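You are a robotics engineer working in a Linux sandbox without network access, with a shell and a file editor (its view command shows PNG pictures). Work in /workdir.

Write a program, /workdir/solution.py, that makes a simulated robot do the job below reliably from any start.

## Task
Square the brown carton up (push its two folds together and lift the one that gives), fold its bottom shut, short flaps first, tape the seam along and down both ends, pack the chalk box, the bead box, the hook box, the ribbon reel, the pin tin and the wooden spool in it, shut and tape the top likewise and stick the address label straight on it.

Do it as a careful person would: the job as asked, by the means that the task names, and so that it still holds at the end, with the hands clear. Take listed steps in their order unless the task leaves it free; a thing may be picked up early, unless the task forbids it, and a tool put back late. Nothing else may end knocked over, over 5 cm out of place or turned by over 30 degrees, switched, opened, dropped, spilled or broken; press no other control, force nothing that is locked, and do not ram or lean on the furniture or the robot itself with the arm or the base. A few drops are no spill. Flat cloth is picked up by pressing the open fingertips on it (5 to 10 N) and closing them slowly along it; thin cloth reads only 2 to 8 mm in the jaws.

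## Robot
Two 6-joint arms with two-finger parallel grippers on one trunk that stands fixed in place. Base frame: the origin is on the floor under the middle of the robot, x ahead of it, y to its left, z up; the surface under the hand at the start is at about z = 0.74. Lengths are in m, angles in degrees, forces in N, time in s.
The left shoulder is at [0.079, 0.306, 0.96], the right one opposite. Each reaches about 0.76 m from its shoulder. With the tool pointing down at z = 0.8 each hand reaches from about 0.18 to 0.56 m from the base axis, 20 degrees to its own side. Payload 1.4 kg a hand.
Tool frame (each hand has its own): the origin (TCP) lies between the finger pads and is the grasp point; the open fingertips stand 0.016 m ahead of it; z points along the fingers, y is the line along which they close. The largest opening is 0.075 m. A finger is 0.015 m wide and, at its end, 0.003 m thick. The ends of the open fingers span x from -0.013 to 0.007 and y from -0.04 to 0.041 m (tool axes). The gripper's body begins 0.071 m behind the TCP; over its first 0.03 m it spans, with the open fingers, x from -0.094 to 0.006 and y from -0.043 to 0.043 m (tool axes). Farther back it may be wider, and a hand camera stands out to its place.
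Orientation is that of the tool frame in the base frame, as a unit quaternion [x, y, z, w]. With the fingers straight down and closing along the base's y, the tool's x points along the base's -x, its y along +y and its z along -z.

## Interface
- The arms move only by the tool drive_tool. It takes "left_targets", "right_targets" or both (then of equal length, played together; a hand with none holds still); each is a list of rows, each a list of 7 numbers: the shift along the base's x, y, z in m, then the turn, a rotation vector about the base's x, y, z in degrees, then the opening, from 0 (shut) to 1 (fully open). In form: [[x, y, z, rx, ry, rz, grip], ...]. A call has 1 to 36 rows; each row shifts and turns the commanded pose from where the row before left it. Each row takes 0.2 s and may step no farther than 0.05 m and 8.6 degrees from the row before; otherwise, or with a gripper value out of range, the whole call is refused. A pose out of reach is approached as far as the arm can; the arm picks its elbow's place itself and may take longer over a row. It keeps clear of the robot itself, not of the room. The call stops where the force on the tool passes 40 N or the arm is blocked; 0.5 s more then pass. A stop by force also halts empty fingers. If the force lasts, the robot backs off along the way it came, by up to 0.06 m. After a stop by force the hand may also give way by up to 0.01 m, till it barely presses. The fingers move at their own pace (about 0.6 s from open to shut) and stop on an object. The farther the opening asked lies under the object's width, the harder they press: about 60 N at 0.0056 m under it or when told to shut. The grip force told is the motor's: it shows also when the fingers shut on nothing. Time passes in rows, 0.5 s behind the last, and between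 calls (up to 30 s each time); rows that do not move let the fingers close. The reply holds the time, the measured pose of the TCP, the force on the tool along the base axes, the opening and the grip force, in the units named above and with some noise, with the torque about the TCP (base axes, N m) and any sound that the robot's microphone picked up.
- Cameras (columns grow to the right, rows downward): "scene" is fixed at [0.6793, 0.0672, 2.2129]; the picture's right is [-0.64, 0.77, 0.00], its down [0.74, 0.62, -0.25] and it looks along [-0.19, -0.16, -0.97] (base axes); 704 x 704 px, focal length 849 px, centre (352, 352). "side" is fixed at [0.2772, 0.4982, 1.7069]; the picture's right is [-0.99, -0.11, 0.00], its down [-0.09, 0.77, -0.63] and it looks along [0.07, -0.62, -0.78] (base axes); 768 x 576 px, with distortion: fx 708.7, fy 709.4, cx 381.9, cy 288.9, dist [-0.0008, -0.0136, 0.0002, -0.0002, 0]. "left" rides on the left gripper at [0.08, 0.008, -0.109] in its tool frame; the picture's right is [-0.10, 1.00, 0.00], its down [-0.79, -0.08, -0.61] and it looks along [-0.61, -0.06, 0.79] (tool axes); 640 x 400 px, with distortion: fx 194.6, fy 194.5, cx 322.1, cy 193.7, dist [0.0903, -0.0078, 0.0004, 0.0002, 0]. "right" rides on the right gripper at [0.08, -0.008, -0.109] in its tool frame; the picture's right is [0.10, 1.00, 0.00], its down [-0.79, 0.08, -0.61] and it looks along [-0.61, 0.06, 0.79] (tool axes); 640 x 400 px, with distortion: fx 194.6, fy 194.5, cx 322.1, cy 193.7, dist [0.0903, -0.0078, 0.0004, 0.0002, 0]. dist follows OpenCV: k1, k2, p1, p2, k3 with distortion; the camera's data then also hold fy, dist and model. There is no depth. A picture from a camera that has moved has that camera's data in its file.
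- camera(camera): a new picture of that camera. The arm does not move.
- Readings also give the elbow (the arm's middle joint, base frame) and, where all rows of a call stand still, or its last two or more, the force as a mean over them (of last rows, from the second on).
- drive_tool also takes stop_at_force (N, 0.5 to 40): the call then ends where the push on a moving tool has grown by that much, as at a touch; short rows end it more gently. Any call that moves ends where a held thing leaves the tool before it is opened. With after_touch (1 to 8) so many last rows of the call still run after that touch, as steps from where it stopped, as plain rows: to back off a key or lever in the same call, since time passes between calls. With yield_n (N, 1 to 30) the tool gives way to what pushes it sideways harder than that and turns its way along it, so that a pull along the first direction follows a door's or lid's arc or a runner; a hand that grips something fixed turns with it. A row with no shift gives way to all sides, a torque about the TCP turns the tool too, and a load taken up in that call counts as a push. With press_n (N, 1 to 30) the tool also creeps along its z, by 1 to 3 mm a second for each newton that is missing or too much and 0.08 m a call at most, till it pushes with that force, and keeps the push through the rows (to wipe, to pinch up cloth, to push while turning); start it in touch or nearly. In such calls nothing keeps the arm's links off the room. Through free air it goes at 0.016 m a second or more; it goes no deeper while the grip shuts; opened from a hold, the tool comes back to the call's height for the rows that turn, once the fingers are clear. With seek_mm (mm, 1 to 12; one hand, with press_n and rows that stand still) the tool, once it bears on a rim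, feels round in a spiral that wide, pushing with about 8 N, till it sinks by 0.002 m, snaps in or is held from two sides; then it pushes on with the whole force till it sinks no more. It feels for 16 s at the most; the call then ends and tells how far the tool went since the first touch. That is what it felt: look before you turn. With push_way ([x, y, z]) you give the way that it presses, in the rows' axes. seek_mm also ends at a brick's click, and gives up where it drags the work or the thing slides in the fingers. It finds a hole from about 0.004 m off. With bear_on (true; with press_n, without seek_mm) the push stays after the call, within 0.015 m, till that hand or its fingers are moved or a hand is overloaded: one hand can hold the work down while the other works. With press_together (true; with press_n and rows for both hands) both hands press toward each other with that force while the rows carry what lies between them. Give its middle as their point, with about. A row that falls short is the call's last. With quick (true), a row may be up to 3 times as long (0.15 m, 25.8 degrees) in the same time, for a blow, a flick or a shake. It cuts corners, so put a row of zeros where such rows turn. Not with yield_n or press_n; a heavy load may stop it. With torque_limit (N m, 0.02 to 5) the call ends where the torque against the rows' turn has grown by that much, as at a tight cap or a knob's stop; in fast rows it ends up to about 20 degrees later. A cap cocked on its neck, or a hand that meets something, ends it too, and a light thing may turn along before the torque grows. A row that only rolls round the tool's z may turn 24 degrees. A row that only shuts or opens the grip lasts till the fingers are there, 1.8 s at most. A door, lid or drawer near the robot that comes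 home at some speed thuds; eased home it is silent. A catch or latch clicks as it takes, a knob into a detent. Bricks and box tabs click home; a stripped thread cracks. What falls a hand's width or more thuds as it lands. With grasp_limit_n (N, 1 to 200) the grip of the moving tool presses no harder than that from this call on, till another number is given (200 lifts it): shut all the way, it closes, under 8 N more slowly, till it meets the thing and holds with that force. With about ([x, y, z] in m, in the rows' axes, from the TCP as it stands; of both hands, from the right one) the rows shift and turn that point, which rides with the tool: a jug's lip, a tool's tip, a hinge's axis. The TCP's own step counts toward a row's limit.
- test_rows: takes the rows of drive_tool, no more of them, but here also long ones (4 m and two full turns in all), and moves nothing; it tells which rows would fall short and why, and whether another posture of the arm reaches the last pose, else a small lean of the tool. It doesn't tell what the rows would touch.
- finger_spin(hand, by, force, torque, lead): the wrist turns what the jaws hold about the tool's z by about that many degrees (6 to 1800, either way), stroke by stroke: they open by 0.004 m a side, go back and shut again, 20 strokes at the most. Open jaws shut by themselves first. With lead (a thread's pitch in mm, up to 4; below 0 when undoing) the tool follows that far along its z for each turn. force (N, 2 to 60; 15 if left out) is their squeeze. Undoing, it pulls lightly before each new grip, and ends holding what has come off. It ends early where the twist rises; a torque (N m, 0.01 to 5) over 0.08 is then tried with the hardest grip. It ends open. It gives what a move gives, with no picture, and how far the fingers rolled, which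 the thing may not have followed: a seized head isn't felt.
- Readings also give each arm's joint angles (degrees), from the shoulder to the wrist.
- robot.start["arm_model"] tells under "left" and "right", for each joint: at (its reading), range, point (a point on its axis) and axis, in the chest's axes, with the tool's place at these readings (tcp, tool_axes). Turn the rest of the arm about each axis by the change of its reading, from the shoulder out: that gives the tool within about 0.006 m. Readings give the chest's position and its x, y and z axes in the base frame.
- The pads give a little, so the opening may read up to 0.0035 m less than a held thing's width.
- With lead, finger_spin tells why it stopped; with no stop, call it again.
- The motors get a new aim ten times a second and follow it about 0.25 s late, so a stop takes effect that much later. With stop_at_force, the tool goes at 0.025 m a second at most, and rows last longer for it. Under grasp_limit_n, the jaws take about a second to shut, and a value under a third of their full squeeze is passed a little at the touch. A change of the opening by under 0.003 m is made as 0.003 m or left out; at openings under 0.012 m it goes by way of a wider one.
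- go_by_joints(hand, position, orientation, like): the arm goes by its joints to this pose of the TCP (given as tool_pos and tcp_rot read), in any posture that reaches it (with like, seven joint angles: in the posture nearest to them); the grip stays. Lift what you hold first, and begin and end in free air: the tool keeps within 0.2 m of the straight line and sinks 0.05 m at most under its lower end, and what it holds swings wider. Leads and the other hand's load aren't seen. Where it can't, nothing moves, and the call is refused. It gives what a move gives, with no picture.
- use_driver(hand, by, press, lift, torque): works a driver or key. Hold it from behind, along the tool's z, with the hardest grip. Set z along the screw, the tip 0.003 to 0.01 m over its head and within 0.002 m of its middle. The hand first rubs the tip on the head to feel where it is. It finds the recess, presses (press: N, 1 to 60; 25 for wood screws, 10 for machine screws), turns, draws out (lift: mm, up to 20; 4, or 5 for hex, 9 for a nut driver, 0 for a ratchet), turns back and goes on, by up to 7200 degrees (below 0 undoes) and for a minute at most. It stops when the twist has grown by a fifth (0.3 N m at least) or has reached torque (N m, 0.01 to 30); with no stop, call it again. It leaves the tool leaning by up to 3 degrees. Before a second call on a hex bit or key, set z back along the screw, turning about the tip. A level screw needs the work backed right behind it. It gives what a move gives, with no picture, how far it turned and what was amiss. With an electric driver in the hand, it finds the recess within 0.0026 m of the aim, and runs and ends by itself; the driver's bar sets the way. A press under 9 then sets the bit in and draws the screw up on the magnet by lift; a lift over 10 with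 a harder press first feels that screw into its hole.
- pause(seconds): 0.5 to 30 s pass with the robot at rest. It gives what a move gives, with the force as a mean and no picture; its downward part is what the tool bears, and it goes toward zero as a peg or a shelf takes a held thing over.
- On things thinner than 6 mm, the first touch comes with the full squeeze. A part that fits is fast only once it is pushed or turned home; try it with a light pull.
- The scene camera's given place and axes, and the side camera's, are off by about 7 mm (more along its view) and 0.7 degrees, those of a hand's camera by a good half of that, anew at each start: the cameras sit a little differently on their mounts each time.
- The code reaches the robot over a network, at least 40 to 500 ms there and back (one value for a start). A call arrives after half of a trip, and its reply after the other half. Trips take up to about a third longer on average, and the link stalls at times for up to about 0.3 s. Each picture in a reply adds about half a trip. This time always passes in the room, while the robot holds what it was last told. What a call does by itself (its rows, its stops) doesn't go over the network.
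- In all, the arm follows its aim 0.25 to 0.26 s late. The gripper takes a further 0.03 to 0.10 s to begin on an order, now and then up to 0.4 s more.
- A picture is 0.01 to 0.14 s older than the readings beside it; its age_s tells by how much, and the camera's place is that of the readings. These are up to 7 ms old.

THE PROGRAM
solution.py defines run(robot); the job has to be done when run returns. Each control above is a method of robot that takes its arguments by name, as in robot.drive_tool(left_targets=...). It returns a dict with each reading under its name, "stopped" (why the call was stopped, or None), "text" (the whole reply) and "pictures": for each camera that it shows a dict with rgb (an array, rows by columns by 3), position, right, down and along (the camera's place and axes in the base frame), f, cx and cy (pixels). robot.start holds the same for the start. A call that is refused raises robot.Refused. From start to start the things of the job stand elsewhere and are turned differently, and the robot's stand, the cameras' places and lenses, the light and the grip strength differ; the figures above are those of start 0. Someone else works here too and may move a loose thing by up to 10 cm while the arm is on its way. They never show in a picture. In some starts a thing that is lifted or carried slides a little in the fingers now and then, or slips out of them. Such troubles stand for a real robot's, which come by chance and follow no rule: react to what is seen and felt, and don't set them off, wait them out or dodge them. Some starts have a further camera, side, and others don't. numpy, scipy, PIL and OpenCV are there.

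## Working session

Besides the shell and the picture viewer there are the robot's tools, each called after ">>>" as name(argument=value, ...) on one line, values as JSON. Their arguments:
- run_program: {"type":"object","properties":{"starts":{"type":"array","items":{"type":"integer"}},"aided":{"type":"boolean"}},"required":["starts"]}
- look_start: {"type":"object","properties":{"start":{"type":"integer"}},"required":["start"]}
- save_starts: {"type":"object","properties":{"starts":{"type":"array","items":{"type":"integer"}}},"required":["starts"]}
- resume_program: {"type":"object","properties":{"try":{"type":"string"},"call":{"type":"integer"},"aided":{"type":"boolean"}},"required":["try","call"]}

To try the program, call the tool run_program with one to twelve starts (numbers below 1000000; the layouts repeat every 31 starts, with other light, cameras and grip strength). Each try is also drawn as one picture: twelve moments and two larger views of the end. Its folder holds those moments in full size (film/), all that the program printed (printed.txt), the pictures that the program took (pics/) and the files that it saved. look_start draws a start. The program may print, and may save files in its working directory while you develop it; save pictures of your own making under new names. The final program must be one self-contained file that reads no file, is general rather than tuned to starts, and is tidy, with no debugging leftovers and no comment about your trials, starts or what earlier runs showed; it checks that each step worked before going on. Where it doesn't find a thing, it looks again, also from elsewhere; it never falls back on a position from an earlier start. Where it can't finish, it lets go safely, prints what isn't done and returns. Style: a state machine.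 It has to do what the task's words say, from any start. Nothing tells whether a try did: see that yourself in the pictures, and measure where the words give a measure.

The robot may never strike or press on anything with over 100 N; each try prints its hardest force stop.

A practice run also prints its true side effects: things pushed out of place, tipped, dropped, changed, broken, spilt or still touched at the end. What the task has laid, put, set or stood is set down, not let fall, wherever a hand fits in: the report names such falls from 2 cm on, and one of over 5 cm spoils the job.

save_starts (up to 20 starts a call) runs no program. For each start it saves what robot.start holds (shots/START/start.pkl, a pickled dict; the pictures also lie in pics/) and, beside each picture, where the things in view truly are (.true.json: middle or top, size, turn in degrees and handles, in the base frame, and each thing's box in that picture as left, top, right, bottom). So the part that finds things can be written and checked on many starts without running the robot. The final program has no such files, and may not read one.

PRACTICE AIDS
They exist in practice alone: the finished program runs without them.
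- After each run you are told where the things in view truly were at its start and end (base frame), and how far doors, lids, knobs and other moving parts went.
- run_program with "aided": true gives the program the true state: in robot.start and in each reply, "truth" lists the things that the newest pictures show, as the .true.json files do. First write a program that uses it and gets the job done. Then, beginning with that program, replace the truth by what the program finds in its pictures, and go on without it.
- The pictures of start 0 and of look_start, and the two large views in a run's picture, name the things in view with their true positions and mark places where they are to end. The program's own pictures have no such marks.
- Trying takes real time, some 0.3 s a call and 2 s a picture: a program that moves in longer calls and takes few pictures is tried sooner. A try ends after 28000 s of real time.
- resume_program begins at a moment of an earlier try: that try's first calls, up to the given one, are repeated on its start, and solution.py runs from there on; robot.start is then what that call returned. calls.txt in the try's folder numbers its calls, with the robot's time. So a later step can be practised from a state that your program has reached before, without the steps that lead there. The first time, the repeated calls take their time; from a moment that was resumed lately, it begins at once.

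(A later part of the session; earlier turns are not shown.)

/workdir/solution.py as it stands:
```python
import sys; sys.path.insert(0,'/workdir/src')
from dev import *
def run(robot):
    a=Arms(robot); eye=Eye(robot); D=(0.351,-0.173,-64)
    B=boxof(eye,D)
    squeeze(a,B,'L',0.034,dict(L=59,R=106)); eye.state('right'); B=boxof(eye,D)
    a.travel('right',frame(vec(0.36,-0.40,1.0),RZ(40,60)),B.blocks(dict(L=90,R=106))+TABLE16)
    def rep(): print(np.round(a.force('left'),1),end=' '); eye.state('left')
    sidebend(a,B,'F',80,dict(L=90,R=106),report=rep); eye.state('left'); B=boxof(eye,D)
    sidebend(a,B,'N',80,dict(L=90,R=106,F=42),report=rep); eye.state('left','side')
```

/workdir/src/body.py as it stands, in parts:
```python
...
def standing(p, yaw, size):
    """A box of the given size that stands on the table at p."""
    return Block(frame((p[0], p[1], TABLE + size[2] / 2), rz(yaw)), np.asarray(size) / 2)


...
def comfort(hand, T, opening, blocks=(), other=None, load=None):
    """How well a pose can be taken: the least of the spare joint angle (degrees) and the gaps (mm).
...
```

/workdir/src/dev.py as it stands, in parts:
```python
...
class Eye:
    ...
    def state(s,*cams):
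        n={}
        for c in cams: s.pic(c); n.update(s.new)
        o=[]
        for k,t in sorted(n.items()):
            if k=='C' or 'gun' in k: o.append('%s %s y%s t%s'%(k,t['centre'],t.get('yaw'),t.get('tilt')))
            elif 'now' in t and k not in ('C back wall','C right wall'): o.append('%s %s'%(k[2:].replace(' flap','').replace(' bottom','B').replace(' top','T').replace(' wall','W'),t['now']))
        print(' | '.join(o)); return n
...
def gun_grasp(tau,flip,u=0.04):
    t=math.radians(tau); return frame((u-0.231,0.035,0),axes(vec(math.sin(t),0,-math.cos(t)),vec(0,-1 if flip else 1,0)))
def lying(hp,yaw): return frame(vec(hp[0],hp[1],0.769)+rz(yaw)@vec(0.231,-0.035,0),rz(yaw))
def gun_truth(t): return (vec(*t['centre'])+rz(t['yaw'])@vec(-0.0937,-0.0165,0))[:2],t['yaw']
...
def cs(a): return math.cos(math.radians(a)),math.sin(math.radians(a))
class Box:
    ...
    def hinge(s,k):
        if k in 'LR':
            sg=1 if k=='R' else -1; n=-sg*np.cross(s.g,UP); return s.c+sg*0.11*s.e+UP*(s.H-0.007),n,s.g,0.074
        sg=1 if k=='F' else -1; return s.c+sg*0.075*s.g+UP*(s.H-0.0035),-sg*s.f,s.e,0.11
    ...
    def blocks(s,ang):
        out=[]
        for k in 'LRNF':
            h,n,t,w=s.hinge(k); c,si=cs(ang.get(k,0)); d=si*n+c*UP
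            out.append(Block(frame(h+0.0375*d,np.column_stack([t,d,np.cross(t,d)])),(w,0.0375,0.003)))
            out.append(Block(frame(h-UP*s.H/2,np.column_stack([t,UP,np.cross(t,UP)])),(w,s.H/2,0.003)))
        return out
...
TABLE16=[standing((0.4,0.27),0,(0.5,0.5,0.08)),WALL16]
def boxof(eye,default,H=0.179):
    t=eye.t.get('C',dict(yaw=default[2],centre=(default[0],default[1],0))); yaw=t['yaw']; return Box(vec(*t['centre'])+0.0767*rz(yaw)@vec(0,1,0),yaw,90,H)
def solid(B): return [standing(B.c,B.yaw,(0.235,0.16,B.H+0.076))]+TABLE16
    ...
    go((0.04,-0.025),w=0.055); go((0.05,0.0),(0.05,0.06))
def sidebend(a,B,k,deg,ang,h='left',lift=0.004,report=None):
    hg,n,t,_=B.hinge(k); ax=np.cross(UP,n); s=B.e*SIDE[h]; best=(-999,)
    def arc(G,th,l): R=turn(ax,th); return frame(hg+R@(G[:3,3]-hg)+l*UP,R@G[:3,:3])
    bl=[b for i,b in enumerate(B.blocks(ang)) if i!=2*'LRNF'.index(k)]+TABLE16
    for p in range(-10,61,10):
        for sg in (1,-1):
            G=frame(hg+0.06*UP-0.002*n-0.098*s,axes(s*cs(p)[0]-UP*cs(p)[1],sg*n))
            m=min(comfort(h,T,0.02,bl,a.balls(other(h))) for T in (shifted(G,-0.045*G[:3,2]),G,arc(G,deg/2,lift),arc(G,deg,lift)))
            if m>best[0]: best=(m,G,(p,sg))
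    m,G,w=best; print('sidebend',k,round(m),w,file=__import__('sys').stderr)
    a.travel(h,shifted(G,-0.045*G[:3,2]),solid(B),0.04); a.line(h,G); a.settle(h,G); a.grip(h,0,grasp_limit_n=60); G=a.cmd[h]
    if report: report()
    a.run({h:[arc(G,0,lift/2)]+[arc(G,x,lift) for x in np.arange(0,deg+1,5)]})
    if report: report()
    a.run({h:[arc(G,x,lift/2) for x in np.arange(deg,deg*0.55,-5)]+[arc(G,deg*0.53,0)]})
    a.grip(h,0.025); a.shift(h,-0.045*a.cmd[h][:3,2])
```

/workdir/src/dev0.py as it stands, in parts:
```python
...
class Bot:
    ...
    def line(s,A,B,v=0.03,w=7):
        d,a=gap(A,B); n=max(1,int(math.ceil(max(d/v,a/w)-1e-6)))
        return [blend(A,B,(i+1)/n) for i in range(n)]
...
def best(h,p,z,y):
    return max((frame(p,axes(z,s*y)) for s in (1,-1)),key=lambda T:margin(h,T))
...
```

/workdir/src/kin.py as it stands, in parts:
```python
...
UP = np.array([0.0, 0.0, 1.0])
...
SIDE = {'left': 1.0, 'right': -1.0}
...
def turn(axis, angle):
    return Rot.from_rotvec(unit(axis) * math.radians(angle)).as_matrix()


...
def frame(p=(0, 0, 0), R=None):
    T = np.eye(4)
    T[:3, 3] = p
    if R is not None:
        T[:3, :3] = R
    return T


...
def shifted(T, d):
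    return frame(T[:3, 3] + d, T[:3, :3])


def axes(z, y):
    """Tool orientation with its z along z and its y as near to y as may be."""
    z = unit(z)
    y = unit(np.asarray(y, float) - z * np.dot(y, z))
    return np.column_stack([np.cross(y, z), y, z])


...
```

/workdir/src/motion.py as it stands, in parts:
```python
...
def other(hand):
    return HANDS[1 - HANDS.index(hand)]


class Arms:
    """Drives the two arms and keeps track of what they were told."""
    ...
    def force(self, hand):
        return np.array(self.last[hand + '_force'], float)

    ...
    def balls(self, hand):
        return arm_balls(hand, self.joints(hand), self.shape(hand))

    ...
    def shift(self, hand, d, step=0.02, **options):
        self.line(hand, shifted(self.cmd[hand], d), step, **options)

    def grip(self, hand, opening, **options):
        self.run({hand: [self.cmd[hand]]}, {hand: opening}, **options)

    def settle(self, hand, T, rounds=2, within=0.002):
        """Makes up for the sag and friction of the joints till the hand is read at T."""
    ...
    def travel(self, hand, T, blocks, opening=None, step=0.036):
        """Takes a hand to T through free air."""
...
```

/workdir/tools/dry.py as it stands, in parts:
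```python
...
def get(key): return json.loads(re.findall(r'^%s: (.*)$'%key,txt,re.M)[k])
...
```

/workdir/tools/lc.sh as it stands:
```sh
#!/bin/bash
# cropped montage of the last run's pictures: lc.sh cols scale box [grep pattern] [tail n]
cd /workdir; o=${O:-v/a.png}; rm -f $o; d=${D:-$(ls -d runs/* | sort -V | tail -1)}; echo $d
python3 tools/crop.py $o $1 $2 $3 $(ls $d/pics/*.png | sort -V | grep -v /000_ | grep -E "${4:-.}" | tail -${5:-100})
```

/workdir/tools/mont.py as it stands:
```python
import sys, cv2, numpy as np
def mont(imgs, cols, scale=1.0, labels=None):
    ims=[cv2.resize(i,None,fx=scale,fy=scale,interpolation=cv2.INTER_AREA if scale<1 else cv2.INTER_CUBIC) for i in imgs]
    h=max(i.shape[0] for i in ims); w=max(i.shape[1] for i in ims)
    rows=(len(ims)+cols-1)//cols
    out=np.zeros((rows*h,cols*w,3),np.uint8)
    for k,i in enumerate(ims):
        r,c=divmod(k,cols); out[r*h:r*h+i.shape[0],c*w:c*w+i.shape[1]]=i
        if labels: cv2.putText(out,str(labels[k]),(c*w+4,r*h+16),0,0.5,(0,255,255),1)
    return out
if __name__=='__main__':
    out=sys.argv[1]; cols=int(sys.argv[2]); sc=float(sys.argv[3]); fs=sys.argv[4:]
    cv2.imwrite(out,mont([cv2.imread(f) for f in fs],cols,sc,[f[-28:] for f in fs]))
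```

View /workdir/runs/048_start16/film.png

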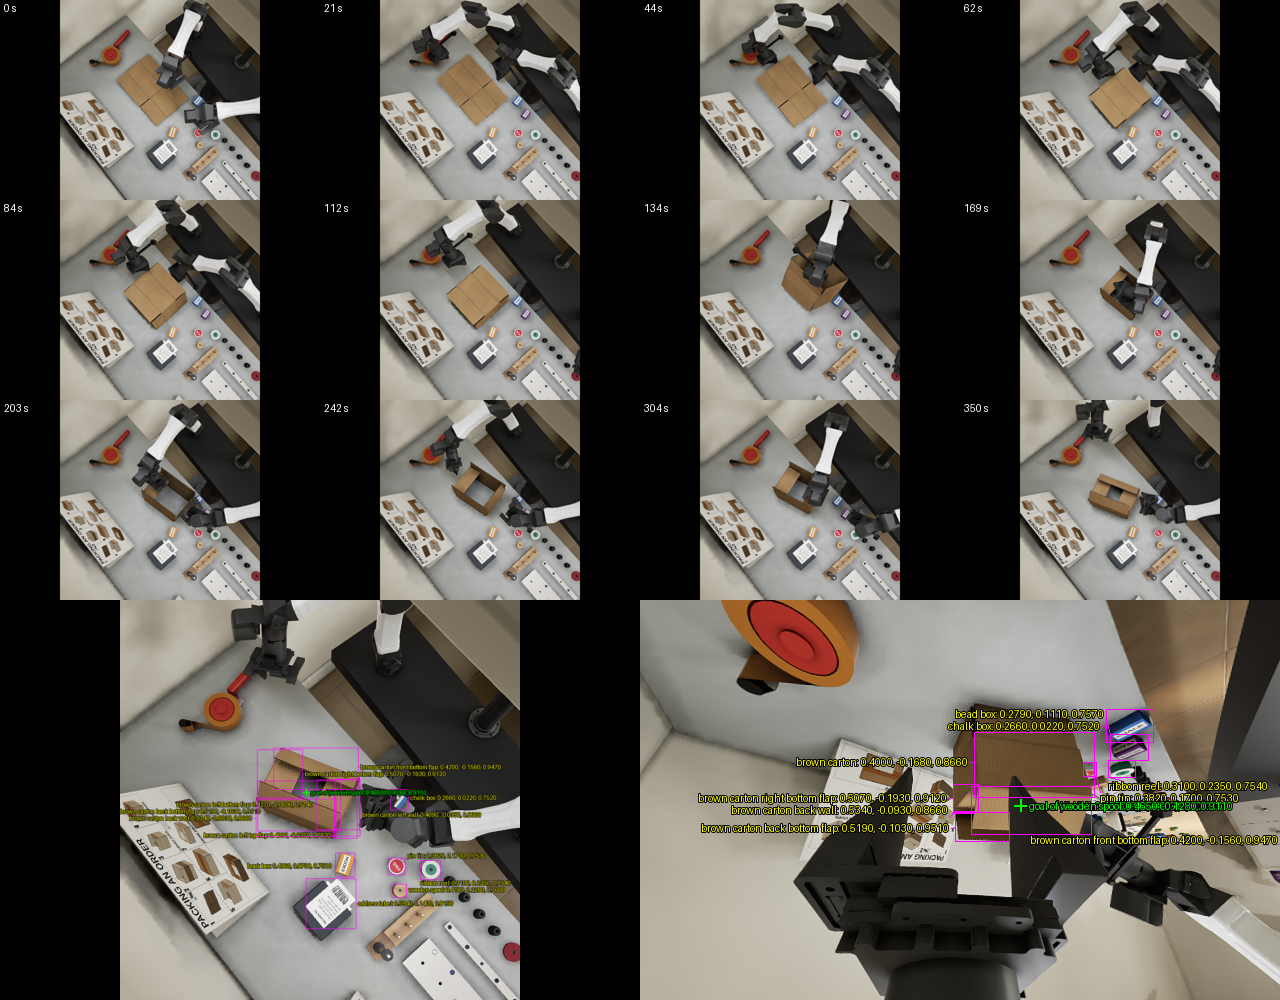

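```bash
cd /workdir; ls runs/048_start16/pics runs/048_start16/film; tail -3 runs/048_start16/calls.txt | cut -c1-150; ls start0/pics shots/16 shots/16/pics
```

```text
runs/048_start16/film:
00_0s.png
01_21s.png
02_44s.png
03_62s.png
04_84s.png
05_112s.png
06_134s.png
07_169s.png
08_203s.png
09_242s.png
10_304s.png
11_350s.png

runs/048_start16/pics:
205_right.json
205_right.png
215_right.json
215_right.png
221_left.json
221_left.png
224_left.json
224_left.png
228_left.json
228_left.png
233_left.json
233_left.png
236_left.json
236_left.png
240_left.json
240_left.png
241_side.json
241_side.png
202 349.5 s drive_tool
203 349.7 s camera
204 350.1 s camera
shots/16:
pics
start.pkl

shots/16/pics:
000_left.json
000_left.png
000_left.true.json
000_right.json
000_right.png
000_right.true.json
000_scene.json
000_scene.png
000_scene.true.json
000_side.json
000_side.png
000_side.true.json

start0/pics:
000_left.json
000_left.png
000_right.json
000_right.png
000_scene.json
000_scene.png
000_side.json
000_side.png
```

```bash
cd /workdir; cat runs/027_start16/solution.py; cat runs/028_start16/solution.py; cat v/t5.py; for i in 029 030 031; do echo == $i; cat runs/${i}_start16/solution.py; cat runs/${i}_start16/printed.txt | head -30; done
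```

```text
import sys; sys.path.insert(0,'/workdir/src')
from dev import *
def run(robot):
    a=Arms(robot); eye=Eye(robot); h='right'
    a.park('left',[])
    G=lying((0.396,-0.5587),14); T=G@gun_grasp(20,0,0.05)
    a.travel(h,shifted(T,-0.08*T[:3,2]),[],0.06); a.settle(h,shifted(T,-0.08*T[:3,2]))
    eye.state('right'); print(eye.t.get('red tape gun'))
    a.line(h,T); a.settle(h,T); brief(a,h); eye.pic(h)
    a.grip(h,0); brief(a,h,'grip')
    a.shift(h,0.035*UP,0.01); brief(a,h,'up'); eye.state('right','side')
    G2=lying((0.396,-0.5587),52); T2=G2@gun_grasp(20,0,0.05)
    a.line(h,shifted(T2,0.035*UP)); eye.state('right')
    a.line(h,T2,0.005); brief(a,h,'down')
    a.grip(h,0.06); a.shift(h,-0.09*T2[:3,2]); eye.state('right')
    G3=lying(*gun_truth(eye.t['red tape gun'])); T=G3@gun_grasp(25,1,0.04)
    a.travel(h,shifted(T,-0.09*T[:3,2]),[standing(G3[:3,3],0,(0.5,0.5,0.05))]); eye.state('right')
    a.line(h,T); a.settle(h,T); brief(a,h); eye.pic(h)
    a.grip(h,0); brief(a,h,'grip')
    a.shift(h,0.06*UP,0.01); brief(a,h,'up'); eye.state('right','side'); print(eye.t.get('red tape gun'))
import sys; sys.path.insert(0,'/workdir/src')
from dev import *
def run(robot):
    a=Arms(robot); eye=Eye(robot); h='right'; a.opening[h]=0
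    G2=lying((0.37,-0.49),55); T2=G2@gun_grasp(20,0,0.05)
    a.line(h,shifted(T2,0.035*UP))
    a.line(h,shifted(T2,0.005*UP),0.005); brief(a,h,'down')
    a.grip(h,0.06); a.shift(h,-0.09*T2[:3,2]); eye.state('right')
    G3=lying(*gun_truth(eye.t['red tape gun'])); T=G3@gun_grasp(25,1,0.04)
    a.travel(h,shifted(T,-0.09*T[:3,2]),[standing(G3[:3,3],0,(0.5,0.5,0.05)),WALL16]); eye.state('right')
    a.line(h,T); a.settle(h,T); brief(a,h); eye.pic(h)
    a.grip(h,0); brief(a,h,'grip')
    a.shift(h,0.08*UP,0.01); brief(a,h,'up'); eye.state('right','side'); print(eye.t.get('red tape gun'))
    s=rz(94)@vec(1,0,0)
    W=gun_pose(vec(0.47,-0.33,0.82),s,70)@gun_grasp(25,1,0.04); print(margin(h,W),ik(h,W))
    a.run({h:by_joints(h,a.joints(h),ik(h,shifted(W,0.05*UP)),0.02,5)})
    a.line(h,W); brief(a,h)
    L=frame((0.47,-0.14,0.84),axes(aim(-90,25),(1,0,0))); print(comfort('left',L,0.075))
    a.travel('left',L,[standing((0.4,0.1),0,(0.5,0.3,0.08))])
    eye.state('left','right','side','scene'); print(eye.t.get('red tape gun'))
import sys; sys.path.insert(0,'src')
from dev import *
def short(B,w=0.055,rho=0.055):
    th=[0,45,90,135]; bl=[B.blocks(dict(L=t,R=t)) for t in th]; out=[]
    for h,k,az in (('left','L',B.yaw),('right','R',B.yaw+180)):
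        best=(-99,0)
        for p in range(35,85,5):
            R=axes(aim(az,p),aim(az+90,0))
            m=min(comfort(h,tipped(B.on(k,t,rho)-(0.03*aim(az,0) if t==0 else 0),R),w,b) for t,b in zip(th,bl))
            best=max(best,(round(m),p))
        out.append(best)
    return out
def tape(B):
    s=-B.e; best=(-999,0)
    top=B.c+UP*B.H
    path=[(top-s*0.13-0.06*UP,88),(top-s*0.13+0.014*UP,88),(top+0.02*UP,70),(top+s*0.13+0.014*UP,50),(top+s*0.13-0.07*UP,50),(top+s*0.13-0.07*UP,80)]
    for tau in (0,15,30):
        m=min(comfort('right',gun_pose(p,s,b)@gun_grasp(tau,1,0.04),0.022,[standing(B.c,B.yaw,(0.227,0.157,B.H))]) for p,b in path)
        best=max(best,(round(m),tau))
    return best
for H in (0.179,0.107):
  for c in [(0.38,-0.28),(0.46,-0.28),(0.4,-0.17),(0.48,-0.17),(0.55,-0.17),(0.42,-0.05),(0.52,-0.05)]:
    print(H,c,*['| %d s %s t %s'%(y,' '.join('%d/%d'%x for x in short(Box(c,y,90,H))),'%d/%d'%tape(Box(c,y,90,H))) for y in (-120,-105,-90,-70)])
== 029
import sys; sys.path.insert(0,'/workdir/src')
from dev import *
def run(robot):
    a=Arms(robot); eye=Eye(robot); h='right'; a.opening[h]=0
    s=rz(94)@vec(1,0,0)
    a.line('left',frame((0.52,-0.09,0.80),axes(aim(-105,35),(1,0,0))))
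    W=gun_pose(vec(0.45,-0.35,0.80),s,70)@gun_grasp(25,1,0.04)
    a.line(h,W)
    print(a.feel(h,-0.06*UP,5)); brief(a,h,'touch'); eye.state('left')
    a.shift(h,-0.012*UP,0.004); brief(a,h,'press'); 
    for i in range(3):
        a.shift(h,0.04*s,0.006); brief(a,h,'drag'); print(a.last['text'].split('\n')[-1][:200]); eye.state('left'); 
    a.shift(h,0.05*UP,0.006); brief(a,h,'lift'); print(a.last['text'].split('\n')[-1][:200]); eye.state('left','scene','side')
Traceback (most recent call last):
  File "solution.py", line 6, in run
    a.line('left',frame((0.52,-0.09,0.80),axes(aim(-105,35),(1,0,0))))
    ~~~~~~^^^^^^^^^^^^^^^^^^^^^^^^^^^^^^^^^^^^^^^^^^^^^^^^^^^^^^^^^^^^
  File "/workdir/src/motion.py", line 97, in line
    self.run({hand: between(self.cmd[hand], T, step)}, None if opening is None else {hand: opening}, **options)
    ~~~~~~~~^^^^^^^^^^^^^^^^^^^^^^^^^^^^^^^^^^^^^^^^^^^^^^^^^^^^^^^^^^^^^^^^^^^^^^^^^^^^^^^^^^^^^^^^^^^^^^^^^^^
  File "/workdir/src/motion.py", line 94, in run
    raise Trouble(stop)
motion.Trouble: left hand out of reach, approached as far as the arm can: row 5 (row 5: the arm is stretched; short by 0.011 m and 2.0 degrees)
== 030
import sys; sys.path.insert(0,'/workdir/src')
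from dev import *
def run(robot):
    a=Arms(robot); eye=Eye(robot); h='right'; a.opening[h]=0
    s=rz(94)@vec(1,0,0)
    a.line('left',frame((0.49,-0.07,0.81),axes(aim(-95,30),(1,0,0))))
    W=gun_pose(vec(0.45,-0.35,0.80),s,70)@gun_grasp(25,1,0.04)
    a.line(h,W)
    print(a.feel(h,-0.06*UP,5)); brief(a,h,'touch'); eye.state('left')
    a.shift(h,-0.012*UP,0.004); brief(a,h,'press'); 
    for i in range(3):
        a.shift(h,0.04*s,0.006); brief(a,h,'drag'); print(a.last['text'].split('\n')[-1][:200]); eye.state('left'); 
    a.shift(h,0.05*UP,0.006); brief(a,h,'lift'); print(a.last['text'].split('\n')[-1][:200]); eye.state('left','scene','side')
True
touch r [ 0.454 -0.317  0.956] err [0 0 0] F [0.6, 0.6, -0.1] w 0.0218
C [0.431, -0.122, 0.746] y-86.0 t2 | backW 178.0 | frontB 0.0 | frontT 0.0 | leftB -0.0 | leftT -0.0 | leftW 2.0 | address label [0.594, 0.14, 0.815] y-86.0 t0 | red tape gun [0.46, -0.347, 0.911] y-87.0 t89
press r [ 0.458 -0.317  0.954] err [ 4 -1 10] F [0.1, -0.2, 4.3] w 0.0218
drag r [ 0.455 -0.282  0.953] err [ 4 -6  9] F [0.3, -1.1, 2.4] w 0.0218
chest axes: [[1.0, 0.0, 0.0], [0.0, 1.0, 0.0], [0.0, 0.0, 1.0]]
C [0.431, -0.122, 0.746] y-86.0 t2 | backW 178.0 | frontB 0.0 | frontT 0.0 | leftB -0.0 | leftT -0.0 | leftW 2.0 | address label [0.594, 0.14, 0.815] y-86.0 t0 | red tape gun [0.463, -0.318, 0.911] y-84.0 t90
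drag r [ 0.452 -0.242  0.953] err [ 3 -6  9] F [-2.0, -2.1, 2.0] w 0.0218
chest axes: [[1.0, 0.0, 0.0], [0.0, 1.0, 0.0], [0.0, 0.0, 1.0]]
C [0.431, -0.122, 0.746] y-86.0 t2 | backW 178.0 | frontB 0.0 | frontT 0.0 | leftB -0.0 | leftT -0.0 | leftW 2.0 | address label [0.594, 0.14, 0.815] y-86.0 t0 | red tape gun [0.46, -0.28, 0.912] y-84.0 t90
drag r [ 0.449 -0.202  0.953] err [ 3 -6  9] F [0.0, -2.1, 2.5] w 0.0218
chest axes: [[1.0, 0.0, 0.0], [0.0, 1.0, 0.0], [0.0, 0.0, 1.0]]
C [0.431, -0.122, 0.746] y-86.0 t2 | backW 178.0 | frontB 0.0 | frontT 0.0 | leftB -0.0 | leftT -0.0 | leftW 2.0 | address label [0.594, 0.14, 0.815] y-86.0 t0 | red tape gun [0.458, -0.242, 0.913] y-84.0 t90
lift r [ 0.44  -0.197  0.981] err [ -6   0 -13] F [0.8, -0.3, -4.9] w 0.0218
chest axes: [[1.0, 0.0, -0.0001], [0.0, 1.0, 0.0], [0.0001, 0.0, 1.0]]
C [0.431, -0.122, 0.742] y-86.0 t0 | backT 0.0 | frontB 0.0 | frontT 0.0 | leftB -0.0 | leftT -0.0 | leftW 2.0 | address label [0.594, 0.14, 0.815] y-86.0 t0 | red tape gun [0.444, -0.233, 0.937] y-94.0 t86
== 031
import sys; sys.path.insert(0,'/workdir/src')
from dev import *
from dev0 import look
def run(robot):
    a=Arms(robot); eye=Eye(robot); h='right'; a.opening[h]=0
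    s=rz(125)@vec(1,0,0); p=vec(0.42,-0.08,0.87)
    L=frame((0.42,0.2,0.95),axes(aim(-90,25),(1,0,0))); a.line('left',L)
    for az,beta,off in ((150,60,vec(0,0.09,0)),(150,60,vec(0.0,0.07,-0.05)),(90,60,vec(0,0.09,-0.03)),(90,110,vec(0,0.08,-0.05))):
        W=gun_pose(p,rz(az)@vec(1,0,0),beta)@gun_grasp(25,1,0.04)
        a.run({h:by_joints(h,a.joints(h),ik(h,W),0.03,6)})
        best=None
        for pitch in range(-30,40,10):
          for azl in (-70,-90,-110):
            for roll in (-90,-60,60,90):
              R=axes(aim(azl,pitch),(1,0,0))@rz(roll); T=frame(p+off-R@vec(0.08,0.008,-0.109),R)
              d=R.T@unit(-off)
              if d@vec(-0.61,-0.06,0.79)<0.65: continue
              bl=[Block(gun_pose(p,rz(az)@vec(1,0,0),beta)@frame((-0.135,0.05,0)),(0.155,0.065,0.03))]
              c=min(comfort('left',T,0.075,bl,a.balls(h)),1000*room_gap(np.column_stack([apply(T,hand_balls(0.075)[:,:3]),hand_balls(0.075)[:,3]]),bl))
              if best is None or c>best[0]: best=(c,T)
        print(best[0],file=sys.stderr)
        if best[0]<5: continue
        a.travel('left',best[1],bl); eye.pic('left'); a.travel('left',L,bl)
14.066363310920195
9.406413558231135
Traceback (most recent call last):
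  File "solution.py", line 23, in run
    a.travel('left',best[1],bl); eye.pic('left'); a.travel('left',L,bl)
    ~~~~~~~~^^^^^^^^^^^^^^^^^^^
  File "/workdir/src/motion.py", line 186, in travel
    self.run({hand: path[1:]})
    ~~~~~~~~^^^^^^^^^^^^^^^^^^
  File "/workdir/src/motion.py", line 94, in run
    raise Trouble(stop)
motion.Trouble: stopped in row 27 (left hand): the arm was blocked; the commanded pose is now the measured one
```

```bash
cd /workdir; ls v pics; ls runs/*/pics -d; cat tools/crop.py; du -sh .
```

```text
pics:

v:
a.png
b.png
c.png
log.txt
t1.py
t2.py
t3.py
t4.py
t5.py
t6.py
views.pkl
runs/003_start3/pics
runs/048_start16/pics
# crop.py out cols scale l,t,r,b files...
import sys,cv2,numpy as np
sys.path.insert(0,'/workdir/tools')
from mont import mont
out,cols,sc,box=sys.argv[1],int(sys.argv[2]),float(sys.argv[3]),list(map(int,sys.argv[4].split(',')))
ims=[cv2.resize(cv2.imread(f)[box[1]:box[3],box[0]:box[2]],None,fx=sc,fy=sc,interpolation=cv2.INTER_CUBIC) for f in sys.argv[5:]]
cv2.imwrite(out,mont(ims,cols,1,[f.split('/')[-1][:-4] for f in sys.argv[5:]]))
269M	.
```

```bash
cd /workdir; cat tools/ortho.py | head -40; python3 - <<'E'
import json,glob
for s in range(31):
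    for c in ('right','side','scene'):
        try: t=json.load(open(f'shots/{s}/pics/000_{c}.true.json'))
        except: continue
        L=t if isinstance(t,list) else t.get('things',t)
        for x in L:
            if 'gun' in x['name'] and x.get('box') and (x['box'][2]-x['box'][0])*(x['box'][3]-x['box'][1])>18000: print(s,c,x['box'])
E
```

```text
import pickle, numpy as np, cv2, sys, json
sys.path.insert(0,'/workdir/tools')
from mont import mont
def project(pic,P):
    P=np.asarray(P,float); d=P-np.asarray(pic['position'])
    z=d@np.asarray(pic['along']); x=d@np.asarray(pic['right'])/z; y=d@np.asarray(pic['down'])/z
    if 'dist' in pic:
        k1,k2,p1,p2,k3=pic['dist']; r2=x*x+y*y; f=1+k1*r2+k2*r2*r2+k3*r2**3
        x,y=x*f+2*p1*x*y+p2*(r2+2*x*x), y*f+p1*(r2+2*y*y)+2*p2*x*y
        bad=(r2>6)|(z<=0.005); x=np.where(bad,1e3,x)
    return np.stack([pic['cx']+pic['f']*x,pic['cy']+pic.get('fy',pic['f'])*y],-1)
def ortho(pic,z=0.74,x=(0.1,1.0),y=(-0.85,0.5),res=0.002):
    xs=np.arange(x[1],x[0],-res); ys=np.arange(y[1],y[0],-res)
    X,Y=np.meshgrid(xs,ys,indexing='ij')
    uv=project(pic,np.stack([X,Y,np.full_like(X,z)],-1)).astype(np.float32)
    return cv2.remap(pic['rgb'],uv[...,0]-0.5,uv[...,1]-0.5,cv2.INTER_CUBIC)
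def loadpic(path):
    p=json.load(open(path.replace('.png','.json'))); p['rgb']=cv2.imread(path)[...,::-1].copy()
    for k in ('position','right','down','along'): p[k]=np.array(p[k])
    return p
if __name__=='__main__':
    ims=[];lab=[]
    for s in map(int,sys.argv[2:]):
        st=pickle.load(open(f'shots/{s}/start.pkl','rb'))
        o=ortho(st['pictures']['scene'],res=0.0025)[...,::-1].copy()
        for yy in (0.306,-0.306,0):
            cv2.circle(o,(int((0.5-yy)/0.0025),int((1.0-0.1)/0.0025)-3),4,(0,255,0),-1)
        for xx in (0.3,0.5,0.7): cv2.line(o,(0,int((1-xx)/0.0025)),(12,int((1-xx)/0.0025)),(0,255,0),1)
        ims.append(o); lab.append(s)
    cv2.imwrite(sys.argv[1],mont(ims,3,1,lab))
```

```bash
cd /workdir; python3 tools/ortho.py v/a.png 0 3 7 15 16 27; head -c 1200 shots/16/pics/000_scene.true.json
```

```text
{"time_s": 0.0, "things": [{"name": "brown carton", "centre": [0.431, -0.122, 0.742], "size": [0.22, 0.101, 0.004], "yaw": -86.0, "tilt": 0, "foot_top_z": [0.74, 0.743]}, {"name": "chalk box", "centre": [0.266, 0.022, 0.752], "size": [0.056, 0.044, 0.024], "yaw": -166.0, "tilt": 0, "foot_top_z": [0.74, 0.764], "box": [464, 333, 507, 376]}, {"name": "brown carton inside", "top": [0.387, -0.125, 0.818], "size": [0.208, 0.138], "yaw": -86.0}, {"name": "bead box", "centre": [0.279, 0.111, 0.757], "size": [0.05, 0.036, 0.034], "yaw": 15.0, "tilt": 0, "foot_top_z": [0.74, 0.774]}, {"name": "hook box", "centre": [0.496, 0.079, 0.75], "size": [0.058, 0.038, 0.02], "yaw": 34.0, "tilt": 0, "foot_top_z": [0.74, 0.76], "box": [379, 445, 413, 487]}, {"name": "ribbon reel", "centre": [0.31, 0.235, 0.754], "size": [0.052, 0.052, 0.028], "yaw": 18.0, "tilt": 0, "foot_top_z": [0.74, 0.768], "box": [528, 458, 564, 492]}, {"name": "pin tin", "centre": [0.382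, 0.17, 0.753], "size": [0.046, 0.046, 0.026], "yaw": -86.0, "tilt": 0, "foot_top_z": [0.74, 0.766], "box": [471, 454, 499, 483]}, {"name": "wooden spool", "centre": [0.418, 0.228, 0.76], "size": [0.036, 0.036, 0.041], "yaw": -174.0, "tilt": 0, "f
```

View /workdir/v/a.png

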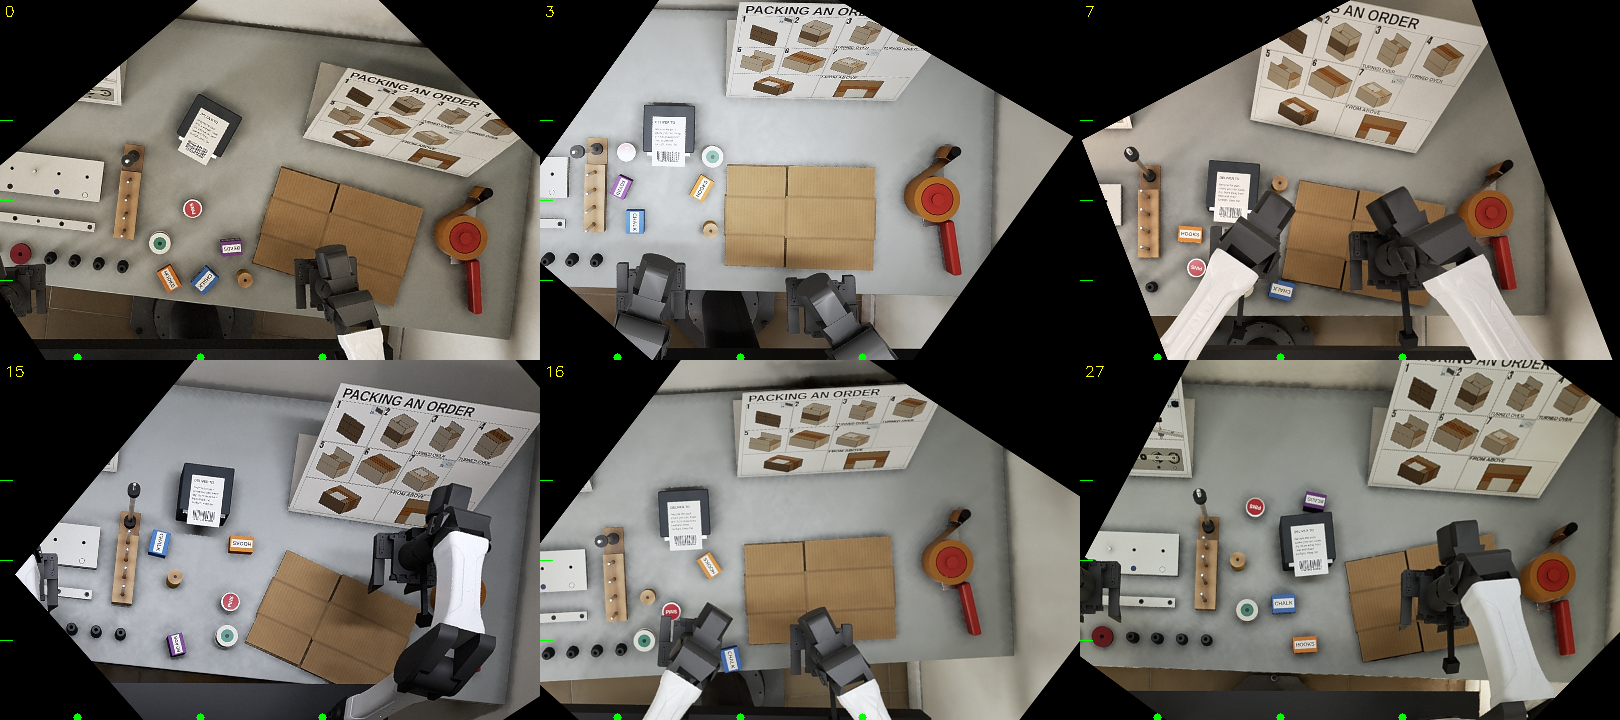

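View /workdir/runs/048_start16/pics/241_side.png

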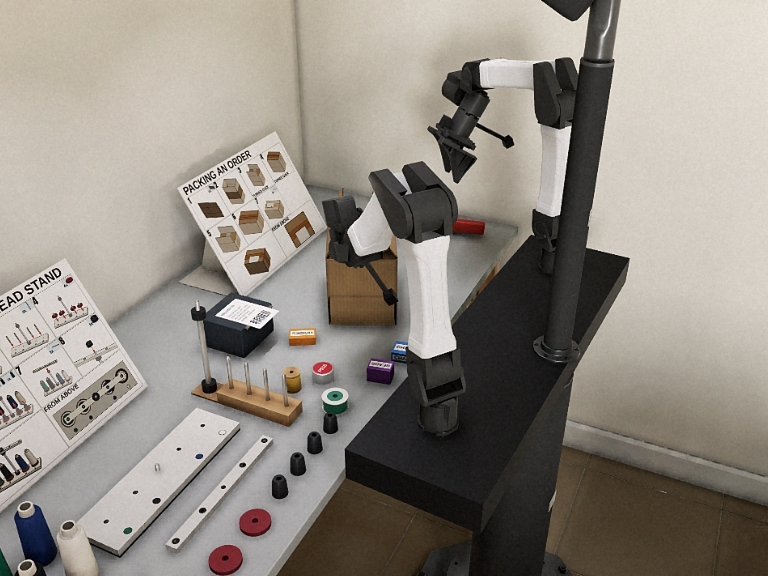

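```bash
cd /workdir; python3 - <<'E'
s=open('src/dev.py').read()
i=s.index('def sidebend')
s=s[:i]+'''def sidebend(a,B,k,deg,ang,h='left',lift=0.002,report=None):
    hg,n,t,_=B.hinge(k); ax=np.cross(UP,n); s=B.e*SIDE[h]; best=(-999,); t0=ang.get(k,0)
    def arc(G,th,l): R=turn(ax,th); return frame(hg+R@(G[:3,3]-hg)+l*UP,R@G[:3,:3])
    bl=[b for i,b in enumerate(B.blocks(ang)) if i!=2*'LRNF'.index(k)]+TABLE16
    for p in range(-10,61,10):
        for sg in (1,-1):
            G=frame(hg+0.06*UP-0.002*n-0.098*s,axes(s*cs(p)[0]-UP*cs(p)[1],sg*n))
            G0=arc(G,t0,0)
            m=min(comfort(h,T,0.02,bl,a.balls(other(h))) for T in (shifted(G0,-0.045*G0[:3,2]),G0,arc(G,deg/2,lift),arc(G,deg,lift)))
            if m>best[0]: best=(m,G0,(p,sg))
    m,G,w=best; print('sidebend',k,round(m),w,file=__import__('sys').stderr)
    a.travel(h,shifted(G,-0.045*G[:3,2]),solid(B),0.04); a.line(h,G); a.settle(h,G); a.grip(h,0,grasp_limit_n=60); G=a.cmd[h]
    a.run({h:[arc(G,x-t0,lift) for x in np.linspace(t0,deg,int((deg-t0)/6)+2)]})
    if report: report()
    a.run({h:[arc(G,x-t0,0) for x in np.linspace(deg,deg*0.5,8)]})
    a.grip(h,0.025); a.shift(h,-0.045*a.cmd[h][:3,2])
'''
open('src/dev.py','w').write(s)
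E
cat > solution.py <<'E'
import sys; sys.path.insert(0,'/workdir/src')
from dev import *
def run(robot):
    a=Arms(robot); eye=Eye(robot); D=(0.4,-0.168,-59)
    B=boxof(eye,D)
    def rep(): print(np.round(a.force('left'),1),end=' '); eye.state('left')
    sidebend(a,B,'N',90,dict(L=90,R=92,F=28,N=38),report=rep); eye.state('left'); B=boxof(eye,D)
    sidebend(a,B,'F',90,dict(L=90,R=92,F=28,N=43),report=rep); eye.state('left'); B=boxof(eye,D)
    h='right'
    G=lying((0.396,-0.5587),14); T=G@gun_grasp(20,0,0.05)
    a.travel(h,shifted(T,-0.08*T[:3,2]),solid(B),0.06)
    a.line(h,T); a.settle(h,T); a.grip(h,0,grasp_limit_n=200)
    a.shift(h,0.035*UP,0.01)
    G2=lying((0.37,-0.49),55); T2=G2@gun_grasp(20,0,0.05)
    a.line(h,shifted(T2,0.035*UP))
    a.line(h,shifted(T2,0.005*UP),0.005)
    a.grip(h,0.06); a.shift(h,-0.09*T2[:3,2]); eye.state('right')
    G3=lying(*gun_truth(eye.t['red tape gun'])) if 'red tape gun' in eye.t else G2; T=G3@gun_grasp(25,1,0.04)
    a.travel(h,shifted(T,-0.09*T[:3,2]),[standing(G3[:3,3],0,(0.5,0.5,0.05))]+solid(B))
    a.line(h,T); a.settle(h,T); a.grip(h,0)
    a.shift(h,0.08*UP,0.01); eye.state('right','scene')
E
python3 tools/dry.py 048
```

```text
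sidebend N 11 (20, 1)
sidebend F 1 (20, -1)
DRY: call 11 tight 1
DRY: call 12 tight 1
DRY ok 26 calls 49 s
```

>>> resume_program(try="048_start16", call=202, aided=true)

```text
start 16: the program ran to its end; ended at 411 s after 39 calls; force stops 0; side effects: np gun is still touched; picture: runs/049_start16/film.png
truly, at the start (base frame, m): brown carton middle [0.431, -0.122, 0.742], turned -86.0 degrees; chalk box middle [0.266, 0.022, 0.752], turned -166.0 degrees; brown carton inside top [0.387, -0.125, 0.818], turned -86.0 degrees; bead box middle [0.279, 0.111, 0.757], turned 15.0 degrees; hook box middle [0.496, 0.079, 0.75], turned 34.0 degrees; ribbon reel middle [0.31, 0.235, 0.754], turned 18.0 degrees; pin tin middle [0.382, 0.17, 0.753], turned -86.0 degrees; wooden spool middle [0.418, 0.228, 0.76], turned -174.0 degrees; address label middle [0.594, 0.14, 0.815], turned -86.0 degrees; brown carton left bottom flap middle [0.344, -0.093, 0.748], turned to 0.0 degrees (shut 90.0, open 0.0); brown carton front bottom flap middle [0.343, -0.128, 0.742], turned to 0.0 degrees (shut 90.0, open 0.0); spool rod middle [0.377, 0.305, 0.794], turned -86.0 degrees; brown carton left wall middle [0.429, -0.087, 0.748], turned to 2.0 degrees (shut 90.0, open 0.0); brown carton back bottom flap middle [0.353, -0.278, 0.751], turned to 0.0 degrees (shut 90.0, open 0.0); cone holder middle [0.284, 0.294, 0.757], turned -86.0 degrees; spool rod middle [0.418, 0.308, 0.794], turned -86.0 degrees
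truly, at the end (base frame, m): brown carton middle [0.408, -0.196, 0.866], turned -57.0 degrees; chalk box middle [0.266, 0.022, 0.752], turned -166.0 degrees; brown carton inside top [0.472, -0.155, 0.911], turned -57.0 degrees; bead box middle [0.279, 0.111, 0.757], turned 15.0 degrees; hook box middle [0.496, 0.079, 0.75], turned 34.0 degrees; ribbon reel middle [0.31, 0.235, 0.754], turned 18.0 degrees; pin tin middle [0.382, 0.17, 0.753], turned -86.0 degrees; wooden spool middle [0.418, 0.228, 0.76], turned -174.0 degrees; address label middle [0.594, 0.14, 0.815], turned -86.0 degrees; red tape gun middle [0.41, -0.403, 0.838], turned 60.0 degrees; brown carton left bottom flap middle [0.432, -0.09, 0.914], turned to 88.4 degrees (shut 90.0, open 0.0); brown carton left wall middle [0.41, -0.058, 0.866], turned to 92.1 degrees (shut 90.0, open 0.0); brown carton back bottom flap middle [0.512, -0.122, 0.945], turned to 42.4 degrees (shut 90.0, open 0.0); brown carton back wall middle [0.534, -0.108, 0.866], turned to 87.9 degrees (shut 90.0, open 0.0); brown carton front bottom flap middle [0.427, -0.184, 0.948], turned to 36.2 degrees (shut 90.0, open 0.0); brown carton left top flap middle [0.41, -0.058, 0.782], turned to 0.0 degrees (shut 90.0, open 0.0)
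truly, parts that move: brown carton left bottom flap turns from 90 (shut) to 0 (open) degrees: 0 at the start, 0 to 146.9 on the way, 88.4 at the end; brown carton front bottom flap turns from 90 (shut) to 0 (open) degrees: 0 at the start, -2.6 to 75.8 on the way, 36.2 at the end; brown carton left wall turns from 90 (shut) to 0 (open) degrees: 2 at the start, 2 to 92.4 on the way, 92.1 at the end; brown carton back bottom flap turns from 90 (shut) to 0 (open) degrees: 0 at the start, 0 to 80.1 on the way, 42.4 at the end; brown carton right bottom flap turns from 90 (shut) to 0 (open) degrees: 106.1 at the start, 91.5 to 106.1 on the way, 91.5 at the end; brown carton right wall turns from 90 (shut) to 0 (open) degrees: 87.3 at the start, 87.3 to 87.4 on the way, 87.4 at the end; brown carton back wall turns from 90 (shut) to 0 (open) degrees: 92.7 at the start, 87.6 to 92.7 on the way, 87.9 at the end; brown carton right top flap turns from 90 (shut) to 0 (open) degrees: 0 at the start, 0 to 0 on the way, 0 at the end
sidebend N 11 (20, 1)
[-2.7  0.9  8.8] C [0.406, -0.186, 0.866] y-55.0 t90 | backB 28.2 | frontB 36.1 | leftB 88.1 | leftT 0.0 | leftW 87.9 | rightB 91.6
C [0.407, -0.186, 0.866] y-55.0 t90 | backB 28.3 | frontB 36.1 | leftB 88.1 | leftT 0.0 | leftW 87.9 | rightB 91.6
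sidebend F 4 (20, -1)
[-4.3  2.1 12.4] C [0.403, -0.202, 0.872] y-59.0 t81 | backB 80.1 | frontB 36.2 | leftB 88.9 | leftT 0.0 | leftW 89.3 | rightB 91.5
C [0.408, -0.196, 0.866] y-57.0 t90 | backB 42.4 | frontB 36.2 | leftB 88.4 | leftT 0.0 | leftW 92.1 | rightB 91.5
C [0.408, -0.196, 0.866] y-57.0 t90 | backB 42.4 | frontB 36.2 | leftB 88.4 | leftT 0.0 | leftW 92.1 | red tape gun [0.409, -0.399, 0.769] y59.0 t0
C [0.408, -0.196, 0.866] y-57.0 t90 | backB 42.4 | frontB 36.2 | leftB 88.4 | leftT 0.0 | leftW 92.1 | red tape gun [0.41, -0.403, 0.838] y60.0 t2
```

```bash
cd /workdir; ls runs/049_start16/pics; tail -2 runs/049_start16/calls.txt; tools/lc.sh 2 1.3 0,0,640,400 'right|left'
```

```text
248_left.json
248_left.png
253_left.json
253_left.png
259_left.json
259_left.png
263_left.json
263_left.png
275_right.json
275_right.png
282_right.json
282_right.png
283_scene.json
283_scene.png
240 410.4 s camera
241 410.8 s camera
runs/049_start16
```

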